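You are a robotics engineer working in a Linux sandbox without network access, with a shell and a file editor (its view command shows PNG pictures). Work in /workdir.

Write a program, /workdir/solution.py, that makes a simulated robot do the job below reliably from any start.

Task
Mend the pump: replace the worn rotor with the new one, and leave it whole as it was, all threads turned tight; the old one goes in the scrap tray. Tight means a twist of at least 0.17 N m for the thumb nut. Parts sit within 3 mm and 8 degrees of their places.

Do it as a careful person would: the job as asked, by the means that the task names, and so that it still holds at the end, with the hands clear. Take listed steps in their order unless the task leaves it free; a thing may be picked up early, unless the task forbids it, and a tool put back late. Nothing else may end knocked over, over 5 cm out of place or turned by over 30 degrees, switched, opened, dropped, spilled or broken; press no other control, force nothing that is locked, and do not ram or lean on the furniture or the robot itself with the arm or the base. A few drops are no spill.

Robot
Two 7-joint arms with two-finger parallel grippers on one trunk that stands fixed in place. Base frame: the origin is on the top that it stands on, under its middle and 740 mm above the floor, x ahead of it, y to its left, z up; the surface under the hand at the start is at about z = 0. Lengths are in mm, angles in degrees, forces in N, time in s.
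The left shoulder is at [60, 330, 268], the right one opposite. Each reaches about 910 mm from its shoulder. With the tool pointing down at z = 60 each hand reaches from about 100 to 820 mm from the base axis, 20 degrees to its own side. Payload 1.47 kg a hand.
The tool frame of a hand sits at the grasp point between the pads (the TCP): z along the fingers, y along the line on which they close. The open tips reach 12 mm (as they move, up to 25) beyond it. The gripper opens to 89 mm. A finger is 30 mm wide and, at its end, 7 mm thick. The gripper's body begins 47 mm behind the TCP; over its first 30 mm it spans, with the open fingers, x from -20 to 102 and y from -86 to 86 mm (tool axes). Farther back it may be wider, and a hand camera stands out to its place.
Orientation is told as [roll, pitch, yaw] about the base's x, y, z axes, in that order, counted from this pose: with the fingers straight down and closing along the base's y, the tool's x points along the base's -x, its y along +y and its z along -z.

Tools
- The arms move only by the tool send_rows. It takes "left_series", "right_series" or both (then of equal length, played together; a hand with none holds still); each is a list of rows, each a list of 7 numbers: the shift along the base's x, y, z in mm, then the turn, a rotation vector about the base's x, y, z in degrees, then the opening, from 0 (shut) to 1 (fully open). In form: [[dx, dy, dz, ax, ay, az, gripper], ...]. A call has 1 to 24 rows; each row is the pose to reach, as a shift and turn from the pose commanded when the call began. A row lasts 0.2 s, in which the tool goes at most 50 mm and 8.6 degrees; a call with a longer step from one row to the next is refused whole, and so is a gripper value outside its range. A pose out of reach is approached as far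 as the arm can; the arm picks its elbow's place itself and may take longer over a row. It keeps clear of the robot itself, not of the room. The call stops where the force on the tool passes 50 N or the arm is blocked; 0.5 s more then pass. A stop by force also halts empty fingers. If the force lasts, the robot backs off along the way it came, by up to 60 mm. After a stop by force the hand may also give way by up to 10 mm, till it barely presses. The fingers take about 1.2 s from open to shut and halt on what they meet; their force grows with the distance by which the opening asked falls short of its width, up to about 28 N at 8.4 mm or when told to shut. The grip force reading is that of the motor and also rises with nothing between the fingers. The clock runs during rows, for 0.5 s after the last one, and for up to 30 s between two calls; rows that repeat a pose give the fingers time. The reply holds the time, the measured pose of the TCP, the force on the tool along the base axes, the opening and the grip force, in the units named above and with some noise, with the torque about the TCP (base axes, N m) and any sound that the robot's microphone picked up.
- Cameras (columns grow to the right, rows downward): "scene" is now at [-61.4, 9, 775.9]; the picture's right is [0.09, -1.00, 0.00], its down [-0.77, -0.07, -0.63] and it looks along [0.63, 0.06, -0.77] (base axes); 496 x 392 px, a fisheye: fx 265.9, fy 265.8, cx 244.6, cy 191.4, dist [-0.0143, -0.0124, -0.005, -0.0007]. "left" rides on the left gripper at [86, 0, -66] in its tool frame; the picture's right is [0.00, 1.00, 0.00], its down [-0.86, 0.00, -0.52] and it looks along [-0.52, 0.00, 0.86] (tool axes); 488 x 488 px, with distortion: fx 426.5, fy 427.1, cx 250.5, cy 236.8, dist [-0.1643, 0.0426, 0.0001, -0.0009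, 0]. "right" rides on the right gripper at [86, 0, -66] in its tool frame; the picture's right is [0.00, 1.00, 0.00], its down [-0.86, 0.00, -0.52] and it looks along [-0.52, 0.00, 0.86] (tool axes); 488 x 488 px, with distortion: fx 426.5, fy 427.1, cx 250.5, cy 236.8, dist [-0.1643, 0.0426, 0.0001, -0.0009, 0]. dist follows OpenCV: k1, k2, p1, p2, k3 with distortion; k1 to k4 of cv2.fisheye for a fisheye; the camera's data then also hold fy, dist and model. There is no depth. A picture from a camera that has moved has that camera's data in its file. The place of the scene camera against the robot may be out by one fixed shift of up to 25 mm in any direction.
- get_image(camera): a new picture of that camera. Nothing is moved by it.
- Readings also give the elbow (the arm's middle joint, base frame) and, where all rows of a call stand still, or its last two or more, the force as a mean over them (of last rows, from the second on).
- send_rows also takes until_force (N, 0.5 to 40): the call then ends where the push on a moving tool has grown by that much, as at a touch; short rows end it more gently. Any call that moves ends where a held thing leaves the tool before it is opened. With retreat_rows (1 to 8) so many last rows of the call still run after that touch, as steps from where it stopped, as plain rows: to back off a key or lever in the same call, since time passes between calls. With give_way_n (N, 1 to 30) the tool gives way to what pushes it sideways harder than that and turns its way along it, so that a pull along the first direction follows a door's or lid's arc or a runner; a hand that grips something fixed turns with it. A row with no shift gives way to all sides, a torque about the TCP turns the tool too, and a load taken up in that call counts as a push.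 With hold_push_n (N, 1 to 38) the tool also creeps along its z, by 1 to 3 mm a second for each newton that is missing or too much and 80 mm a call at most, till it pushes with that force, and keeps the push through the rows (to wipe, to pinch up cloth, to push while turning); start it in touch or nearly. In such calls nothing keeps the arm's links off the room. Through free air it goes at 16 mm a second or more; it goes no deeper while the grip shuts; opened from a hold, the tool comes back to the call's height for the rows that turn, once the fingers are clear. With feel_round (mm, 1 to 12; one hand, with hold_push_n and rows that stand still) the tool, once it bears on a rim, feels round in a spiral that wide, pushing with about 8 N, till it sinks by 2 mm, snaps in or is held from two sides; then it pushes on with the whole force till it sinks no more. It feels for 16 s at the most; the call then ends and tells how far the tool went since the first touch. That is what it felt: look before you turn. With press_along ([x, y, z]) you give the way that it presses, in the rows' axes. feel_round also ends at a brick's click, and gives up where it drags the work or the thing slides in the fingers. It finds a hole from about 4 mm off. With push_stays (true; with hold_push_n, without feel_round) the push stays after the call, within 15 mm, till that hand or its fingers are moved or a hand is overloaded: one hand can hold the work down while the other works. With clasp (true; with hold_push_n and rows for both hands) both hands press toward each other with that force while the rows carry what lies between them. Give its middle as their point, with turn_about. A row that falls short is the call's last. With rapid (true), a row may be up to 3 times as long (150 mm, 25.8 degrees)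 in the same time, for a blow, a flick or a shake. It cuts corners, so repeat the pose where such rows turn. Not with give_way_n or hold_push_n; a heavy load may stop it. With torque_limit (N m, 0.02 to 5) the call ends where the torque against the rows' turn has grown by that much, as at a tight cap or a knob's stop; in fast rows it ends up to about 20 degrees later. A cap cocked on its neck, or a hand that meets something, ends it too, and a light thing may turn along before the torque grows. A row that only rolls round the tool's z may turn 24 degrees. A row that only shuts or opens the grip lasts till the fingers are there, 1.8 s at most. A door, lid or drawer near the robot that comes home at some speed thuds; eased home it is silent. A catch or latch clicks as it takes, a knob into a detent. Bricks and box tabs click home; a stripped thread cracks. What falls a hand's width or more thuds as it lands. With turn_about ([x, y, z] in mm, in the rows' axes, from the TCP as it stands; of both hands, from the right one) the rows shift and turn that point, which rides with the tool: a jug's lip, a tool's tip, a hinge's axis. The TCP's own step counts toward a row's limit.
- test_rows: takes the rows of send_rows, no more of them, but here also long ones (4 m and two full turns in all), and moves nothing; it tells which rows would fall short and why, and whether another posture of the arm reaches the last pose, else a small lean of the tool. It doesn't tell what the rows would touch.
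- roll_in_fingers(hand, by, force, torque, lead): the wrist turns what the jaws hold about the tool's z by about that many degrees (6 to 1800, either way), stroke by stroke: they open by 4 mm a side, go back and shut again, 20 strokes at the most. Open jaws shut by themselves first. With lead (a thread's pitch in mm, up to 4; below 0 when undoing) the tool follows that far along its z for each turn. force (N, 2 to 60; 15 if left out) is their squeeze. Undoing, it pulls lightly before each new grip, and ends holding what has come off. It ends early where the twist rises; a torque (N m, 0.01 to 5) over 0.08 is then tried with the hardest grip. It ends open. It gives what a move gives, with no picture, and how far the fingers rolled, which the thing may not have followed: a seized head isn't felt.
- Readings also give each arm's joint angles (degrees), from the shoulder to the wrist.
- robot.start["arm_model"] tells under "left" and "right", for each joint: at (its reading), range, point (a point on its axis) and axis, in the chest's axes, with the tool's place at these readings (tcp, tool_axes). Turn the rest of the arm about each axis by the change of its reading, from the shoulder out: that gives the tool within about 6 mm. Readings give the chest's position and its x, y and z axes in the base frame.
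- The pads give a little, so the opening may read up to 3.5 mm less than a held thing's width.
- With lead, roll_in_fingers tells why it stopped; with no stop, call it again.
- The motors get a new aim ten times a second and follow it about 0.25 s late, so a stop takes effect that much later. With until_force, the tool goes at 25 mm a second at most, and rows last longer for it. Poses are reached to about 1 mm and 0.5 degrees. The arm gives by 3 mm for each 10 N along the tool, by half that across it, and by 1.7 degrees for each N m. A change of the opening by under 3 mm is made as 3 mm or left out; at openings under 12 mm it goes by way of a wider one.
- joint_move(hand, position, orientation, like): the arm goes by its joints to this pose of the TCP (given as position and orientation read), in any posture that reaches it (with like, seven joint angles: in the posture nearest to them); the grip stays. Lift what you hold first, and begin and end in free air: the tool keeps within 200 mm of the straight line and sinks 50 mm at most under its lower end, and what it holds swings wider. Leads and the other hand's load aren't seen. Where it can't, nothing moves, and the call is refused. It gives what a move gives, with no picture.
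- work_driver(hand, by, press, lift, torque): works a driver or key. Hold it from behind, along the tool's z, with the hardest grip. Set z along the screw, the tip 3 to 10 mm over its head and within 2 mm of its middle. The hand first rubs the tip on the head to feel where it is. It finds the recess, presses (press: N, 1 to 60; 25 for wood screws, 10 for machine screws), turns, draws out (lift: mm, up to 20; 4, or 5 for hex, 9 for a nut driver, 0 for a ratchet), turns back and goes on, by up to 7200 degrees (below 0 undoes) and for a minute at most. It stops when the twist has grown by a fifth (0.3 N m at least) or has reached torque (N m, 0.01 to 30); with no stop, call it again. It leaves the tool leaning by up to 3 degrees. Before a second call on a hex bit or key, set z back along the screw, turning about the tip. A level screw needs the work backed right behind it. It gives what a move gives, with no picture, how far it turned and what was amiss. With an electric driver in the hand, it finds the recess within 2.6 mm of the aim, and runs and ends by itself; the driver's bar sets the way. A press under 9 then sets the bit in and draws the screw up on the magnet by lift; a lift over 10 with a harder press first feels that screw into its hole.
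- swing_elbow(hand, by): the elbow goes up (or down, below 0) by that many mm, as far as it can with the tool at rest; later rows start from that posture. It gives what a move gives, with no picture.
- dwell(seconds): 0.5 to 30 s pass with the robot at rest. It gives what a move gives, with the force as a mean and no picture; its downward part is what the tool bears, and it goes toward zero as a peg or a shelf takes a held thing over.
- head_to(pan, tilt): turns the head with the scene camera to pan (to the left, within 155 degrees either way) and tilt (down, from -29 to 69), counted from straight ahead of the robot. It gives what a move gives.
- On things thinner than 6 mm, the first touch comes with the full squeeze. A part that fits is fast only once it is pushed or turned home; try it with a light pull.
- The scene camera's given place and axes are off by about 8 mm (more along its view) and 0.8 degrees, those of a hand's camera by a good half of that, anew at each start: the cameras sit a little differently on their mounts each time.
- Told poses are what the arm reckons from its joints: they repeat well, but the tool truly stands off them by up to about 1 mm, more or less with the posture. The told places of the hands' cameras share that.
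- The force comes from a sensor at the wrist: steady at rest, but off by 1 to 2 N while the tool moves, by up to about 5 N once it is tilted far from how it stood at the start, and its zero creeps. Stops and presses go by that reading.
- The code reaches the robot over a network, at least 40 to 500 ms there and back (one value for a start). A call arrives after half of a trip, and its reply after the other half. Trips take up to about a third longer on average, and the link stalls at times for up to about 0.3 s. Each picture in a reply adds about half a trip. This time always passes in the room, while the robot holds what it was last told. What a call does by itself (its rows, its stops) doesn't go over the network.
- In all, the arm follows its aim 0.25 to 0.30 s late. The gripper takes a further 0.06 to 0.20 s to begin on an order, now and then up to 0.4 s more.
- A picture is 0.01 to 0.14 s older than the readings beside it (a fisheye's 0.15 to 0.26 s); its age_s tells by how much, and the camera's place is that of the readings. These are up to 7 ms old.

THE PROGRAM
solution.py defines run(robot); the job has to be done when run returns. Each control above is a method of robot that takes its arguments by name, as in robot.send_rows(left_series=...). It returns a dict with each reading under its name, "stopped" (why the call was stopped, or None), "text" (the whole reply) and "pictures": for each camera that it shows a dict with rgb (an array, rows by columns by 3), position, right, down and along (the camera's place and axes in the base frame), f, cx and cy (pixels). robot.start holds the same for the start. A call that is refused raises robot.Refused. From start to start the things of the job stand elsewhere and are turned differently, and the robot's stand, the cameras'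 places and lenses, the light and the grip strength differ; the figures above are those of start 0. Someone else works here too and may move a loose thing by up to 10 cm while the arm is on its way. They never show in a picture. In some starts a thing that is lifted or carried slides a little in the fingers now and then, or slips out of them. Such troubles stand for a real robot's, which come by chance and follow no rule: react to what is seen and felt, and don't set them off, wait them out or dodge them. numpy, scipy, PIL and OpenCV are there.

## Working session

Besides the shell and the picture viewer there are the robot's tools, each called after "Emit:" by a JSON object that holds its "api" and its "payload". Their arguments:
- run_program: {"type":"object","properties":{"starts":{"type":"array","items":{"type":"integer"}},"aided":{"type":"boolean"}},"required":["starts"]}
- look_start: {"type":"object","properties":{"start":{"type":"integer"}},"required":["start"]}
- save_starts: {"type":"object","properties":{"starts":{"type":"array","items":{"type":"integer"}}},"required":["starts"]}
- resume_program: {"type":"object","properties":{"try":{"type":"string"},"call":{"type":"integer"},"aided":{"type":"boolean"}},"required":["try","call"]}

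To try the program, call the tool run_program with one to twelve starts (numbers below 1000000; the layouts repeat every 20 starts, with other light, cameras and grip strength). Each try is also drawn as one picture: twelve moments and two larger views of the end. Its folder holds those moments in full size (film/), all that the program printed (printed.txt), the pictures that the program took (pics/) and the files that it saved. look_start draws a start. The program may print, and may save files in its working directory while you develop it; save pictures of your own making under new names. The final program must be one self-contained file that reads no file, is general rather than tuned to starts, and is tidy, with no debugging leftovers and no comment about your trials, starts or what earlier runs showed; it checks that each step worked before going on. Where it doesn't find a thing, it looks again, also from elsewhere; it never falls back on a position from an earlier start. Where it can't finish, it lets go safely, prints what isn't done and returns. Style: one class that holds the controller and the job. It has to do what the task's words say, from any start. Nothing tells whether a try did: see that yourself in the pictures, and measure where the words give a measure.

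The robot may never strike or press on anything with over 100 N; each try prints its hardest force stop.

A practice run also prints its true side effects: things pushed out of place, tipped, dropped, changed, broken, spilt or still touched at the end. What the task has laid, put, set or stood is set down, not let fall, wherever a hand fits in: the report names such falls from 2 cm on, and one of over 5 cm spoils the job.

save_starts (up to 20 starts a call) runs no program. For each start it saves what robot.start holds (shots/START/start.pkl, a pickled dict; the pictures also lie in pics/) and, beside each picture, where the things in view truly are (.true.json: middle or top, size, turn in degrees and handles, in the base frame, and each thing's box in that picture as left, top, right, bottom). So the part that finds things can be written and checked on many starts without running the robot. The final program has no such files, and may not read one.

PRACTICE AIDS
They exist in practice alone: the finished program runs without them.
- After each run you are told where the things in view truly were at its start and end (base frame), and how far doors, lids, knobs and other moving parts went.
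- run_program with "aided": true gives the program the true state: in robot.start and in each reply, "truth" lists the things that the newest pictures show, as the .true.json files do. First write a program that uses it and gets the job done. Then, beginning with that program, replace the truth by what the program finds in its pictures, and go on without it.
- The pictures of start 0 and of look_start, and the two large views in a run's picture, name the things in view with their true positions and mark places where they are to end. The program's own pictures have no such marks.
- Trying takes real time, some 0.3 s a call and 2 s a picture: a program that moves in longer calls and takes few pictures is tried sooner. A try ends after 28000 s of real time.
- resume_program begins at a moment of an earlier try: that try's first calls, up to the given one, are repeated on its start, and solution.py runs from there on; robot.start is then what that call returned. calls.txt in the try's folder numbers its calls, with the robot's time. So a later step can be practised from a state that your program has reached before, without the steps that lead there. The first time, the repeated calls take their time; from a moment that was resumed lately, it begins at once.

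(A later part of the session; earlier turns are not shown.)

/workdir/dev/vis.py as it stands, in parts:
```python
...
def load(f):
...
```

```bash
cd /workdir; cut -c1-250 runs/007_start8/printed.txt | sed -n 1,60p; cut -c1-250 runs/007_start3/printed.txt | sed -n 15,70p
```

```text
cover
 t 2.5 p [280.7, 469.7, 300.7] e [0. 0. 0.] o [0.2, 0.1, 0.2] F [0.1, -0.2, 0.3] M [0.03, 0.02, 0.01] w 89.0 g 0.1 j1,7 45.5 -161.5 stop None
   >> []
 pull t 65.8 p [310.0, -52.4, 113.9] e [ 0.  -0.4  0. ] o [0.2, 0.0, 4.1] F [-0.4, -0.2, 0.1] M [0.0, -0.03, 0.01] w 25.0 g 27.7 j1,7 37.2 -138.1 stop stopped in row 2 (right hand): the force on the tool changed by as much as 
 pull t 75.0 p [309.9, -52.0, 117.6] e [-0.1  0.   0.3] o [0.1, 0.1, 4.1] F [-0.2, 0.0, -0.2] M [-0.01, -0.03, 0.0] w 25.0 g 27.3 j1,7 37.1 -138.1 stop None
off after 9 t 76.5 p [309.7, -51.9, 142.4] e [-0.3  0.1  0.1] o [0.1, 0.2, 4.1] F [-0.2, 0.0, -0.1] M [-0.01, -0.04, 0.0] w 25.0 g 28.0 j1,7 37.2 -138.5 stop None
put t 82.2 p [180.4, -59.7, 29.8] e [0.4 0.3 0. ] o [0.0, 0.1, 0.2] F [-0.3, -0.1, 0.4] M [0.0, -0.04, 0.01] w 25.0 g 27.9 j1,7 44.5 -119.5 stop stopped in row 7 (right hand): the force on the tool changed by as much as 
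 pull t 146.6 p [309.7, 51.6, 113.9] e [-0.3 -0.4  0. ] o [0.2, 0.1, 4.0] F [-0.3, -0.3, -0.1] M [0.03, 0.0, 0.02] w 25.0 g 27.9 j1,7 25.5 -123.2 stop stopped in row 2 (right hand): the force on the tool changed by as much as 
 pull t 155.7 p [309.8, 52.0, 117.5] e [-0.2  0.   0.2] o [0.2, 0.0, 4.1] F [-0.1, 0.0, -0.1] M [-0.02, 0.01, 0.0] w 25.0 g 28.2 j1,7 23.1 -123.0 stop None
off after 9 t 157.2 p [309.8, 51.7, 142.6] e [-0.2 -0.3  0.3] o [0.2, 0.0, 4.1] F [-0.2, -0.1, -0.3] M [0.02, -0.03, 0.0] w 25.0 g 27.5 j1,7 22.6 -124.9 stop None
put t 163.0 p [179.8, 20.7, 29.8] e [-0.2  0.7  0. ] o [0.0, 0.0, -0.1] F [-0.2, 0.0, 0.7] M [0.01, -0.01, 0.01] w 25.0 g 27.5 j1,7 28.8 -100.5 stop stopped in row 7 (right hand): the force on the tool changed by as much as 
   T thumb nut [181.0, 21.0, 10.0] yaw 120.0 tilt 0 [0.0, 19.0]
   T thumb nut [180.0, -59.0, 10.0] yaw 120.0 tilt 0 [0.0, 19.0]
cover t 174.3 p [310.2, -0.5, 108.4] e [ 0.2 -0.5  0.4] o [0.1, -0.1, 0.0] F [-0.2, 0.0, 0.1] M [-0.01, -0.03, 0.0] w 28.2 g 28.0 j1,7 22.5 -127.2 stop None
 t 176.7 p [310.2, -0.1, 136.4] e [ 0.2 -0.1  0.4] o [0.1, -0.1, -0.1] F [-0.1, -0.1, -0.7] M [0.01, -0.02, 0.0] w 28.2 g 28.1 j1,7 22.6 -129.1 stop None
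   T pump cover [310.0, 0.0, 115.0] yaw -90.0 tilt 0 [103.0, 128.0]
probe (0, 0, 0) t 181.1 p [310.5, 0.3, 107.8] e [0.5 0.3 0. ] o [0.1, -0.1, 0.0] F [-0.2, -0.3, 0.2] M [0.03, -0.05, -0.01] w 28.2 g 27.8 j1,7 22.6 -127.0 stop stopped in row 12 (right hand): the force on the tool changed by as much as
probe (0, 1, 0) t 185.7 p [310.1, 0.3, 121.5] e [ 0.1 -0.7  0. ] o [0.1, -0.1, -0.1] F [-0.1, -0.9, 0.2] M [-0.02, -0.02, 0.0] w 28.2 g 28.2 j1,7 22.7 -128.0 stop stopped in row 7 (right hand): the force on the tool changed by as much as 
probe (0, 2, 0) t 189.6 p [310.1, 1.8, 122.8] e [ 0.1 -0.2  0. ] o [0.1, -0.1, -0.1] F [0.1, -0.4, -0.1] M [-0.06, 0.0, 0.0] w 28.2 g 28.0 j1,7 22.8 -127.8 stop stopped in row 6 (right hand): the force on the tool changed by as much as 
probe (0, 3, 0) t 193.4 p [310.1, 2.5, 123.6] e [ 0.1 -0.5  0. ] o [0.1, -0.1, -0.1] F [-0.3, -1.1, 0.6] M [-0.01, 0.01, -0.01] w 28.2 g 28.1 j1,7 22.8 -127.7 stop stopped in row 6 (right hand): the force on the tool changed by as much as 
probe (1, 0, 0) t 198.5 p [310.8, -0.2, 107.5] e [-0.2 -0.2  0. ] o [0.1, -0.1, 0.0] F [-0.9, -0.5, 1.1] M [-0.06, -0.08, -0.03] w 28.2 g 27.7 j1,7 22.8 -127.0 stop stopped in row 12 (right hand): the force on the tool changed by as much as
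probe (2, 0, 0) t 202.9 p [311.2, -0.2, 121.6] e [-0.8 -0.2  0. ] o [0.1, 0.0, 0.0] F [-1.0, -0.4, 0.0] M [-0.02, 0.0, 0.0] w 28.2 g 27.9 j1,7 22.8 -128.2 stop stopped in row 6 (right hand): the force on the tool changed by as much as 
probe (-2, 0, 0) t 208.2 p [309.3, -0.4, 107.8] e [ 1.3 -0.4  0. ] o [0.1, -0.3, -0.1] F [2.4, -0.4, 0.4] M [0.0, -0.07, -0.03] w 28.2 g 28.3 j1,7 23.0 -126.8 stop stopped in row 12 (right hand): the force on the tool changed by as much as
probe (0, 0, 1) t 213.6 p [310.1, -0.3, 107.7] e [ 0.1 -0.3  0. ] o [0.1, -0.1, 0.9] F [-0.3, 0.0, 0.4] M [-0.04, -0.02, 0.0] w 28.2 g 28.2 j1,7 23.0 -128.0 stop stopped in row 12 (right hand): the force on the tool changed by as much as
probe (0, 0, 2) t 218.1 p [310.3, -0.3, 122.0] e [ 0.3 -0.3  0. ] o [-0.1, -0.1, 1.6] F [0.0, 0.1, 0.2] M [-0.01, -0.03, -0.05] w 28.2 g 28.0 j1,7 23.1 -129.6 stop stopped in row 6 (right hand): the force on the tool changed by as much as 
probe (0, 0, -2) t 222.0 p [310.0, -0.5, 122.3] e [ 0.  -0.5  0. ] o [-0.1, 0.0, -2.0] F [-0.5, -1.1, 1.2] M [-0.01, -0.01, 0.07] w 28.2 g 27.9 j1,7 23.1 -126.0 stop stopped in row 6 (right hand): the force on the tool changed by as much as 
probe (0, 0, 3) t 225.9 p [310.4, 0.0, 122.6] e [0.4 0.  0. ] o [-0.1, -0.1, 2.7] F [0.1, -0.1, 0.6] M [-0.01, -0.02, -0.06] w 28.2 g 28.2 j1,7 23.3 -130.6 stop stopped in row 6 (right hand): the force on the tool changed by as much as 
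probe (0, 0, 5) t 229.8 p [310.1, 0.4, 123.7] e [0.1 0.4 0. ] o [0.1, -0.2, 5.1] F [0.0, 0.0, 0.2] M [0.0, -0.02, 0.0] w 28.2 g 27.8 j1,7 23.4 -133.1 stop stopped in row 6 (right hand): the force on the tool changed by as much as 
probe (0, 5, 0) t 233.6 p [310.1, 5.0, 125.6] e [0.1 0.  0. ] o [0.1, -0.2, 0.1] F [-0.4, -0.3, 0.6] M [0.02, -0.01, 0.0] w 28.2 g 27.9 j1,7 23.5 -127.5 stop stopped in row 5 (right hand): the force on the tool changed by as much as 
   T pump cover [310.0, 1.0, 115.0] yaw -90.0 tilt 0 [102.0, 128.0]
put t 242.1 p [200.2, -199.8, 33.7] e [0.2 0.2 0. ] o [0.2, -0.2, 0.2] F [-0.1, -0.4, 0.8] M [0.05, -0.06, -0.01] w 28.2 g 27.8 j1,7 88.8 -92.9 stop stopped in row 6 (right hand): the force on the tool changed by as much as 
   T pump cover [200.0, -200.0, 13.0] yaw -90.0 tilt 0 [0.0, 25.0]
worn t 255.3 p [310.2, -0.6, 101.8] e [ 0.2 -0.6 -0.2] o [-0.2, 0.1, -0.1] F [0.0, 0.0, 0.5] M [0.0, -0.01, 0.0] w 17.9 g 28.3 j1,7 146.4 -94.5 stop None
 t 258.7 p [310.1, -0.2, 146.8] e [ 0.1 -0.2 -0.2] o [-0.2, 0.1, -0.1] F [-0.2, -0.1, 0.0] M [0.01, -0.03, 0.0] w 17.9 g 28.5 j1,7 139.7 -96.5 stop None
   T new rotor [371.0, -171.0, 18.0] yaw 62.0 tilt 0 [0.0, 36.0]
   T worn rotor [310.0, 0.0, 119.0] yaw -90.0 tilt 0 [101.0, 137.0]
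put t 264.7 p [290.4, 159.7, 46.1] e [ 0.4 -0.3  0. ] o [0.1, -0.1, -0.1] F [0.0, -0.2, 0.8] M [-0.01, -0.03, 0.0] w 17.9 g 27.8 j1,7 105.2 -138.6 stop stopped in row 6 (right hand): the force on the tool changed by as much as 
 t 170.7 p [359.7, 0.2, 136.2] e [-0.3  0.2  0.2] o [0.0, 0.0, 0.2] F [-0.3, 0.2, -0.9] M [-0.02, -0.06, 0.01] w 28.0 g 28.0 j1,7 11.1 -130.4 stop None
   T pump cover [360.0, 0.0, 115.0] yaw -90.0 tilt 0 [102.0, 127.0]
put t 175.7 p [290.3, -189.8, 33.5] e [0.3 0.2 0. ] o [0.1, -0.1, 0.2] F [-0.1, -0.3, 0.4] M [0.07, -0.04, 0.01] w 28.0 g 27.8 j1,7 10.3 -158.5 stop stopped in row 6 (right hand): the force on the tool changed by as much as 
   T pump cover [291.0, -190.0, 13.0] yaw -90.0 tilt 0 [0.0, 25.0]
worn t 187.6 p [359.8, 0.5, 102.0] e [-0.2  0.5  0. ] o [-0.1, 0.1, 0.1] F [0.0, -0.4, 0.2] M [0.02, 0.0, 0.02] w 17.9 g 28.1 j1,7 6.9 -126.0 stop None
 t 190.7 p [359.9, 0.1, 147.5] e [-0.1  0.1  0.5] o [-0.1, 0.1, 0.1] F [-0.1, 0.1, -0.2] M [-0.02, 0.0, 0.01] w 17.9 g 28.3 j1,7 5.8 -130.9 stop None
   T worn rotor [360.0, 0.0, 120.0] yaw -90.0 tilt 0 [102.0, 138.0]
put t 196.1 p [339.8, 250.5, 49.7] e [-0.2  0.5  0. ] o [-0.1, 0.1, 0.1] F [-0.2, -0.4, 0.2] M [0.05, 0.0, 0.01] w 17.9 g 27.9 j1,7 40.9 -99.7 stop stopped in row 6 (right hand): the force on the tool changed by as much as 
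   T new rotor [431.0, -259.0, 18.0] yaw -118.0 tilt 0 [0.0, 36.0]
   T worn rotor [340.0, 251.0, 22.0] yaw -90.0 tilt 0 [4.0, 40.0]
new t 209.2 p [430.6, -259.4, 46.5] e [-0.4 -0.4  0.5] o [0.0, 0.1, -28.1] F [0.1, -0.1, 0.2] M [0.02, 0.0, 0.01] w 17.9 g 27.6 j1,7 -6.4 -139.6 stop None
   T new rotor [359.0, 0.0, 100.0] yaw -90.0 tilt 0 [82.0, 118.0]
   T worn rotor [340.0, 251.0, 22.0] yaw -90.0 tilt 0 [4.0, 40.0]
probe (0, 0, 0) t 217.4 p [360.6, -0.1, 102.4] e [ 0.6 -0.1  0. ] o [0.0, 0.1, 0.3] F [-0.4, -0.3, 0.8] M [0.02, -0.05, 0.01] w 17.9 g 28.2 j1,7 11.1 -127.5 stop stopped in row 12 (right hand): the force on the tool changed by as much as
probe (0, 1, 0) t 222.4 p [360.7, 0.4, 102.4] e [ 0.7 -0.6  0. ] o [0.0, 0.1, 0.3] F [-0.2, -0.7, 0.3] M [0.05, -0.01, 0.02] w 17.9 g 27.6 j1,7 11.2 -127.3 stop stopped in row 12 (right hand): the force on the tool changed by as much as
probe (0, 2, 0) t 226.8 p [360.8, 0.8, 110.0] e [ 0.8 -1.2  0. ] o [0.0, 0.1, 0.2] F [-0.7, -1.1, 0.5] M [-0.01, -0.05, 0.02] w 17.9 g 27.8 j1,7 11.0 -128.0 stop stopped in row 9 (right hand): the force on the tool changed by as much as 
probe (0, 3, 0) t 230.8 p [359.8, 1.6, 111.5] e [-0.2 -1.4  0. ] o [-0.1, 0.1, 0.2] F [-0.6, -1.4, 0.9] M [-0.09, -0.03, 0.0] w 17.9 g 27.5 j1,7 11.1 -127.9 stop stopped in row 8 (right hand): the force on the tool changed by as much as 
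probe (1, 0, 0) t 235.5 p [360.4, -0.2, 102.2] e [-0.6 -0.2  0. ] o [0.0, 0.1, 0.2] F [-1.0, -0.2, 0.2] M [0.0, 0.03, 0.0] w 17.9 g 28.1 j1,7 11.2 -127.5 stop stopped in row 11 (right hand): the force on the tool changed by as much as
probe (2, 0, 0) t 239.8 p [361.1, 0.1, 110.5] e [-0.9  0.1  0. ] o [0.0, 0.3, 0.3] F [-2.2, -0.1, 0.5] M [0.01, 0.06, 0.02] w 17.9 g 27.9 j1,7 11.0 -128.4 stop stopped in row 8 (right hand): the force on the tool changed by as much as 
probe (-2, 0, 0) t 244.5 p [359.3, -0.3, 102.3] e [ 1.3 -0.3  0. ] o [0.1, -0.3, 0.2] F [2.5, 0.0, 0.6] M [0.01, -0.1, 0.01] w 17.9 g 27.9 j1,7 11.3 -127.1 stop stopped in row 11 (right hand): the force on the tool changed by as much as
probe (0, 0, 3) t 249.5 p [360.4, 0.0, 102.3] e [0.4 0.  0. ] o [0.1, -0.1, 3.0] F [-0.3, -0.2, 0.6] M [0.04, 0.01, 0.01] w 17.9 g 27.9 j1,7 11.1 -130.0 stop stopped in row 12 (right hand): the force on the tool changed by as much as
probe (0, 0, 6) t 254.6 p [360.2, -0.2, 102.1] e [ 0.2 -0.2  0. ] o [0.1, -0.2, 6.0] F [-0.1, -0.3, 0.6] M [0.06, -0.01, 0.01] w 17.9 g 27.6 j1,7 11.0 -133.0 stop stopped in row 12 (right hand): the force on the tool changed by as much as
probe (0, 0, 10) t 258.8 p [360.0, 0.2, 110.1] e [0.  0.2 0. ] o [0.0, -0.1, 9.8] F [-0.1, -0.5, 0.4] M [0.04, -0.02, 0.02] w 17.9 g 27.9 j1,7 10.7 -137.5 stop stopped in row 8 (right hand): the force on the tool changed by as much as 
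probe (0, 0, 20) t 263.1 p [360.1, 0.2, 110.4] e [0.1 0.2 0. ] o [0.1, -0.1, 20.2] F [-0.1, -0.4, 0.6] M [0.02, 0.03, 0.03] w 17.9 g 27.7 j1,7 10.1 -148.0 stop stopped in row 8 (right hand): the force on the tool changed by as much as 
probe (0, 0, 45) t 267.8 p [360.2, 0.6, 111.1] e [0.2 0.6 0. ] o [0.2, 0.0, 44.7] F [-0.4, -0.1, -0.4] M [0.02, 0.04, 0.02] w 17.9 g 28.2 j1,7 8.9 -172.5 stop stopped in row 8 (right hand): the force on the tool changed by as much as 
probe (0, 5, 0) t 272.7 p [359.9, 4.8, 113.3] e [-0.1 -0.2  0. ] o [0.0, 0.0, 0.2] F [-0.2, -0.3, 0.9] M [0.01, 0.03, 0.01] w 17.9 g 28.6 j1,7 12.0 -127.5 stop stopped in row 7 (right hand): the force on the tool changed by as much as 
   T new rotor [360.0, 0.0, 95.0] yaw -90.0 tilt 0 [77.0, 114.0]
   T worn rotor [340.0, 251.0, 22.0] yaw -90.0 tilt 0 [4.0, 40.0]
in t 277.6 p [360.4, 0.1, 102.5] e [0.4 0.1 0. ] o [0.0, -0.1, 0.2] F [0.0, -0.1, 0.4] M [0.01, -0.01, 0.01] w 17.9 g 27.8 j1,7 11.9 -127.4 stop stopped in row 12 (right hand): the force on the tool changed by as much as
   T new rotor [360.0, 0.0, 74.0] yaw -90.0 tilt 0 [56.0, 92.0]
   T worn rotor [340.0, 251.0, 22.0] yaw -90.0 tilt 0 [4.0, 40.0]
push t 280.3 p [360.4, 0.2, 102.5] e [0.4 0.2 0. ] o [0.0, -0.1, 0.2] F [0.3, -0.1, 0.4] M [0.0, 0.0, 0.01] w 17.9 g 27.7 j1,7 11.9 -127.3 stop stopped in row 8 (right hand): the force on the tool changed by as much as 
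   >> ["stopped in row 8 (right hand): the force on the tool changed by as much as was asked; the commanded pose now lies on the row's line, as far along as the tool got"]
   T new rotor [360.0, 0.0, 74.0] yaw -90.0 tilt 0 [56.0, 92.0]
   T worn rotor [340.0, 251.0, 22.0] yaw -90.0 tilt 0 [4.0, 40.0]
   T new rotor [360.0, 0.0, 74.0] yaw -90.0 tilt 0 [56.0, 92.0]
   T worn rotor [340.0, 251.0, 22.0] yaw -90.0 tilt 0 [4.0, 40.0]
```

```bash
cd /workdir; df -h . | tail -1; ls runs/007_start3/pics | head -5; python3 - <<'E'
import pickle
st=pickle.load(open('shots/0/start.pkl','rb'))
m=st['arm_model']
for h in m:
    print(h, m[h].keys() if hasattr(m[h],'keys') else type(m[h]))
    try:
        for k,v in m[h].items():
            if isinstance(v,list) and isinstance(v[0],dict):
                for j in v: print('  ',j)
            else: print('  ',k,v)
    except Exception as e: print(m[h])
for s in range(20):
    st=pickle.load(open(f'shots/{s}/start.pkl','rb'))
    print(s,st['left_joint angles'],st['right_joint angles'],st['left_orientation'],st['right_orientation'],st['chest position'],st['head pan, tilt'])
E
cut -c1-250 runs/007_start16/printed.txt | tail -32
```

```text
/dev/vda        252G  1.7G   80G   3% /
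000_left.json
000_left.png
000_right.json
000_right.png
000_scene.json
left dict_keys(['at', 'range', 'point', 'axis', 'slides', 'tcp', 'tool_axes'])
   at [38.89, -16.58, -14.88, 124.64, -4.41, 71.46, -153.96]
   range [[-175.0, 175.0], [-116.0, 118.0], [-175.0, 175.0], [-3.0, 181.0], [-175.0, 175.0], [-95.0, 178.0], [-175.0, 175.0]]
   point [[60.0, 330.0, 0.0], [60.0, 330.0, 0.0], [-5.1, 382.5, 280.9], [41.2, 362.5, 295.3], [357.8, 214.6, 259.7], [357.8, 214.6, 259.7], [426.1, 181.3, 162.7]]
   axis [[0.0, 0.0, -1.0], [0.6279, 0.7783, 0.0], [0.2221, -0.1792, -0.9584], [0.4153, 0.9068, -0.0733], [-0.852, 0.4159, 0.3179], [0.4385, 0.8987, -0.0004], [0.0002, 0.0004, 1.0]]
   slides [False, False, False, False, False, False, False]
   tcp [426.0, 181.2, 12.9]
   tool_axes [[-1.0, -0.0005, 0.0002], [-0.0005, 1.0, -0.0004], [-0.0002, -0.0004, -1.0]]
right dict_keys(['at', 'range', 'point', 'axis', 'slides', 'tcp', 'tool_axes'])
   at [59.76, -24.12, -21.52, 118.96, -8.69, 83.7, -139.11]
   range [[-175.0, 175.0], [-116.0, 118.0], [-175.0, 175.0], [-3.0, 181.0], [-175.0, 175.0], [-95.0, 178.0], [-175.0, 175.0]]
   point [[60.0, -330.0, 0.0], [60.0, -330.0, 0.0], [-0.3, -433.5, 267.4], [38.8, -404.6, 287.4], [310.0, -185.0, 326.1], [310.0, -185.0, 326.1], [367.5, -135.2, 229.2]]
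   axis [[0.0, 0.0, 1.0], [-0.8639, 0.5037, 0.0], [-0.2059, -0.3531, 0.9127], [-0.635, 0.7578, 0.1499], [0.7511, 0.6511, -0.1093], [-0.655, 0.7556, -0.0003], [0.0006, 0.0, -1.0]]
   slides [False, False, False, False, False, False, False]
   tcp [367.6, -135.2, 79.4]
   tool_axes [[-1.0, -0.0005, -0.0006], [-0.0005, 1.0, 0.0], [0.0006, 0.0, -1.0]]
0 [38.9, -16.6, -14.9, 124.6, -4.4, 71.5, -154.0] [59.8, -24.1, -21.5, 119.0, -8.7, 83.7, -139.1] [0.0, 0.0, 0.0] [0.0, 0.0, 0.0] [-0.1, -0.0, 267.9] [5.2, 50.6]
1 [40.5, -18.6, 5.5, 110.6, 1.8, 87.8, -134.4] [62.4, -32.6, -24.5, 123.3, -13.0, 87.0, -138.0] [-0.1, -0.1, 0.0] [0.0, -0.1, 0.1] [-0.1, -0.0, 268.0] [2.5, 45.0]
2 [42.2, -13.7, -4.2, 108.1, -1.1, 85.6, -141.8] [76.0, -40.4, -46.1, 130.5, -28.3, 81.2, -137.7] [0.1, -0.1, 0.0] [0.0, -0.1, 0.1] [0.0, -0.2, 267.9] [13.8, 68.8]
3 [62.9, -24.2, -23.5, 114.9, -9.4, 87.5, -138.3] [84.4, -24.0, -50.6, 118.6, -18.8, 77.9, -139.5] [0.0, 0.0, 0.0] [-0.1, 0.0, 0.0] [0.1, 0.0, 268.0] [-4.1, 47.3]
4 [52.3, -20.1, -14.9, 117.8, -5.1, 81.7, -141.1] [62.6, -32.3, -24.7, 122.5, -12.9, 87.5, -138.0] [0.0, 0.0, -0.1] [-0.1, 0.1, 0.0] [0.0, 0.2, 267.9] [-12.1, 64.1]
5 [61.4, -25.0, -23.2, 122.5, -9.6, 80.9, -138.4] [78.5, -35.4, -46.0, 124.0, -24.8, 82.9, -138.4] [-0.1, 0.0, -0.1] [0.0, 0.0, 0.0] [0.0, -0.1, 268.0] [18.2, 68.8]
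6 [39.8, -13.1, -1.7, 109.5, -0.4, 83.5, -141.8] [63.1, -39.6, -24.6, 121.7, -15.4, 95.1, -137.7] [0.0, -0.1, -0.1] [0.0, 0.0, 0.0] [-0.0, 0.0, 268.0] [-16.7, 39.5]
7 [56.1, -44.5, -30.6, 124.1, -21.0, 95.8, -149.0] [37.3, -7.4, 4.0, 113.7, 0.6, 73.7, -138.8] [0.0, 0.0, 0.0] [0.0, 0.1, 0.0] [0.0, 0.1, 268.2] [23.9, 68.8]
8 [62.7, -30.3, -24.9, 123.7, -12.3, 84.4, -137.9] [47.8, -17.3, -10.6, 123.5, -3.1, 73.6, -141.5] [0.0, 0.1, 0.0] [0.0, 0.1, 0.1] [-0.1, 0.1, 268.1] [29.4, 63.2]
9 [60.4, -21.0, -21.1, 113.0, -7.5, 86.8, -139.0] [62.4, -32.1, -24.7, 123.9, -12.9, 85.8, -138.0] [0.0, 0.0, 0.0] [0.1, 0.0, 0.0] [0.1, 0.0, 268.1] [-4.3, 53.5]
10 [74.0, -21.2, -53.3, 117.9, -17.4, 75.8, -152.9] [81.6, -27.4, -49.4, 122.9, -21.0, 76.5, -139.3] [0.0, 0.0, 0.0] [0.1, -0.1, 0.1] [-0.0, 0.0, 268.1] [-7.2, 61.7]
11 [61.2, -31.3, -23.5, 120.9, -12.0, 88.2, -138.8] [81.3, -31.5, -48.2, 122.5, -23.3, 80.5, -138.3] [0.0, 0.0, 0.0] [0.0, -0.1, 0.0] [0.1, 0.1, 268.1] [-24.0, 40.8]
12 [65.7, -41.7, -39.0, 130.6, -24.9, 84.6, -142.9] [53.0, -17.1, -14.5, 112.7, -4.2, 83.9, -140.3] [0.0, 0.0, 0.0] [0.0, 0.0, 0.0] [0.0, 0.1, 268.0] [31.6, 66.8]
13 [48.2, -15.5, -9.9, 114.1, -2.7, 81.2, -140.9] [72.9, -45.0, -40.0, 123.8, -27.2, 93.4, -139.0] [0.0, 0.0, 0.0] [-0.1, 0.0, -0.4] [-0.0, 0.2, 268.1] [-4.5, 64.0]
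14 [39.8, -12.4, -13.4, 120.8, -3.0, 71.3, -152.4] [63.2, -32.4, -24.6, 119.7, -13.0, 90.1, -137.9] [0.0, 0.0, 0.0] [0.0, -0.2, -0.1] [0.0, 0.0, 268.1] [-7.8, 59.1]
15 [-39.5, -36.5, 13.1, 127.9, 7.7, 88.0, 150.7] [43.1, 2.3, 4.8, 97.5, -0.2, 80.1, -132.2] [0.0, 0.0, -0.1] [0.1, 0.0, 0.1] [-0.1, -0.1, 268.1] [46.7, 68.8]
16 [57.0, -23.2, -19.7, 123.1, -7.8, 78.9, -139.7] [59.4, -21.7, -20.6, 115.5, -7.5, 85.0, -139.2] [0.0, 0.0, 0.0] [0.0, 0.1, 0.0] [-0.1, -0.0, 268.0] [12.3, 40.4]
17 [47.6, -14.5, -8.9, 113.4, -2.3, 80.8, -140.6] [74.7, -41.5, -43.8, 128.0, -27.5, 85.1, -138.5] [-0.1, -0.1, 0.1] [0.0, 0.0, 0.0] [-0.0, 0.1, 268.1] [1.4, 54.6]
18 [-58.4, -36.3, 44.5, 127.3, 24.7, 81.2, 155.9] [25.4, 6.1, 13.3, 94.7, -1.4, 79.3, -141.1] [0.1, 0.0, 0.0] [0.0, -0.1, 0.0] [-0.0, -0.1, 267.9] [14.0, 42.0]
19 [38.5, -20.0, -15.8, 124.5, -5.5, 74.8, -155.0] [60.7, -23.9, -22.3, 119.9, -8.9, 82.4, -138.6] [0.0, 0.0, 0.0] [0.0, 0.0, 0.0] [0.0, -0.1, 268.0] [1.1, 50.3]
   T thumb nut [360.0, 52.0, 89.0] yaw -90.0 tilt 0 [79.0, 98.0]
   T thumb nut [360.0, -52.0, 93.0] yaw 121.0 tilt 0 [84.0, 103.0]
in 0 t 104.6 p [359.7, -51.5, 112.9] e [-0.3  0.5  0.1] o [0.2, -0.2, 100.1] F [-0.9, 2.2, 0.2] M [0.0, 0.01, 0.02] w 24.8 g 27.9 j1,7 21.9 121.9 stop None
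   T thumb nut [360.0, 52.0, 89.0] yaw -90.0 tilt 0 [79.0, 98.0]
   T thumb nut [360.0, -52.0, 93.0] yaw -143.0 tilt 0 [83.0, 102.0]
in 1 t 112.4 p [359.8, -52.2, 111.9] e [-0.2 -0.2 -0.3] o [0.2, -0.1, 99.8] F [-0.4, 0.1, 0.0] M [-0.02, -0.07, 0.0] w 24.8 g 28.3 j1,7 21.2 122.1 stop None
   T thumb nut [360.0, 52.0, 89.0] yaw -90.0 tilt 0 [79.0, 98.0]
   T thumb nut [360.0, -52.0, 92.0] yaw -47.0 tilt 0 [83.0, 102.0]
in 2 t 119.6 p [359.8, -52.1, 111.4] e [-0.2 -0.1 -0.2] o [0.1, -0.2, 99.8] F [-0.2, 0.5, 0.1] M [-0.01, -0.03, 0.01] w 24.8 g 27.6 j1,7 20.9 122.2 stop None
in 3 t 126.7 p [359.8, -51.8, 111.3] e [-0.2  0.2  0.3] o [0.2, 0.0, 100.0] F [-0.7, 0.2, 0.1] M [-0.06, 0.0, 0.0] w 24.0 g 28.1 j1,7 20.8 122.3 stop None
   T thumb nut [360.0, 52.0, 89.0] yaw -90.0 tilt 0 [79.0, 98.0]
   T thumb nut [360.0, -52.0, 91.0] yaw 145.0 tilt 0 [81.0, 100.0]
in 4 t 134.1 p [360.0, -52.1, 110.4] e [ 0.  -0.1 -0. ] o [0.0, -0.1, 99.9] F [-0.3, 0.3, 0.1] M [-0.02, -0.02, 0.01] w 24.5 g 27.6 j1,7 20.6 122.2 stop None
in 5 t 141.6 p [360.0, -52.2, 109.9] e [ 0.  -0.2  0. ] o [0.1, -0.1, 100.0] F [-0.4, -0.1, 0.1] M [0.0, -0.04, -0.02] w 24.8 g 27.8 j1,7 20.5 122.1 stop None
in 6 t 148.8 p [359.8, -51.7, 109.4] e [-0.2  0.3  0.1] o [0.2, 0.2, 100.0] F [-0.4, -0.1, 0.6] M [-0.01, -0.01, 0.03] w 24.8 g 28.4 j1,7 20.3 122.6 stop None
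   T thumb nut [360.0, 52.0, 89.0] yaw -90.0 tilt 0 [79.0, 98.0]
   T thumb nut [360.0, -52.0, 89.0] yaw 72.0 tilt 0 [80.0, 99.0]
builtin t 179.9 p [359.8, -52.5, 107.7] e [0. 0. 0.] o [0.1, -0.2, -100.6] F [-0.3, 0.0, 0.4] M [-0.01, -0.04, 0.01] w 37.6 g 0.0 j1,7 21.5 -36.7 stop the twist at the wrist rose to the torque asked for
   >> ['fingers rolled: 317.0', 'strokes: 4', 'stopped: the twist at the wrist rose to the torque asked for']
   T thumb nut [360.0, 52.0, 88.0] yaw -90.0 tilt 0 [79.0, 98.0]
   T thumb nut [360.0, -52.0, 88.0] yaw 94.0 tilt 0 [79.0, 98.0]
 t 181.6 p [359.8, -52.5, 107.7] e [0. 0. 0.] o [0.1, -0.2, -100.6] F [1.0, 0.9, 0.4] M [-0.04, 0.07, 0.0] w 24.0 g 27.7 j1,7 21.5 -36.6 stop None
tight 0 t 182.9 p [359.8, -52.5, 107.7] e [0. 0. 0.] o [0.1, -0.2, -102.4] F [-1.1, -1.4, 1.8] M [-0.07, -0.14, 0.2] w 24.0 g 28.6 j1,7 21.5 -34.8 stop None
tight 1 t 184.1 p [359.8, -52.5, 107.7] e [0. 0. 0.] o [0.0, -0.2, -104.4] F [1.1, 0.6, 0.2] M [0.09, 0.13, 0.16] w 24.0 g 27.7 j1,7 21.5 -32.9 stop None
tight 2 t 185.4 p [359.8, -52.5, 107.7] e [0. 0. 0.] o [0.0, -0.2, -106.4] F [-0.3, -0.7, 0.3] M [0.16, 0.09, 0.17] w 24.0 g 27.7 j1,7 21.5 -31.0 stop None
tight 3 t 186.7 p [359.8, -52.4, 107.7] e [0.  0.1 0. ] o [-0.1, -0.2, -108.3] F [0.3, -0.2, 0.3] M [0.1, 0.12, 0.19] w 24.5 g 27.8 j1,7 21.5 -29.2 stop None
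tight 4 t 188.1 p [359.8, -52.4, 107.7] e [0.  0.1 0. ] o [-0.1, -0.2, -110.3] F [-0.7, -0.2, 0.7] M [0.07, 0.0, 0.27] w 24.5 g 27.7 j1,7 21.4 -27.2 stop None
tight 5 t 189.3 p [359.8, -52.4, 107.7] e [0.  0.1 0. ] o [-0.2, -0.2, -112.2] F [0.0, 0.2, 0.6] M [0.0, 0.03, 0.34] w 24.5 g 28.2 j1,7 21.4 -25.4 stop None
tight 6 t 190.6 p [359.8, -52.4, 107.7] e [0.  0.1 0. ] o [-0.2, -0.2, -114.4] F [0.2, 0.3, 0.1] M [-0.08, -0.1, 0.3] w 24.5 g 27.5 j1,7 21.4 -23.2 stop None
tight 7 t 191.8 p [359.8, -52.3, 107.7] e [0.  0.2 0. ] o [-0.1, -0.2, -116.2] F [-0.2, 0.2, 0.2] M [0.14, 0.04, 0.33] w 24.5 g 27.7 j1,7 21.4 -21.4 stop None
   T thumb nut [360.0, 52.0, 88.0] yaw -90.0 tilt 0 [79.0, 98.0]
   T thumb nut [360.0, -52.0, 88.0] yaw 82.0 tilt 0 [79.0, 98.0]
```

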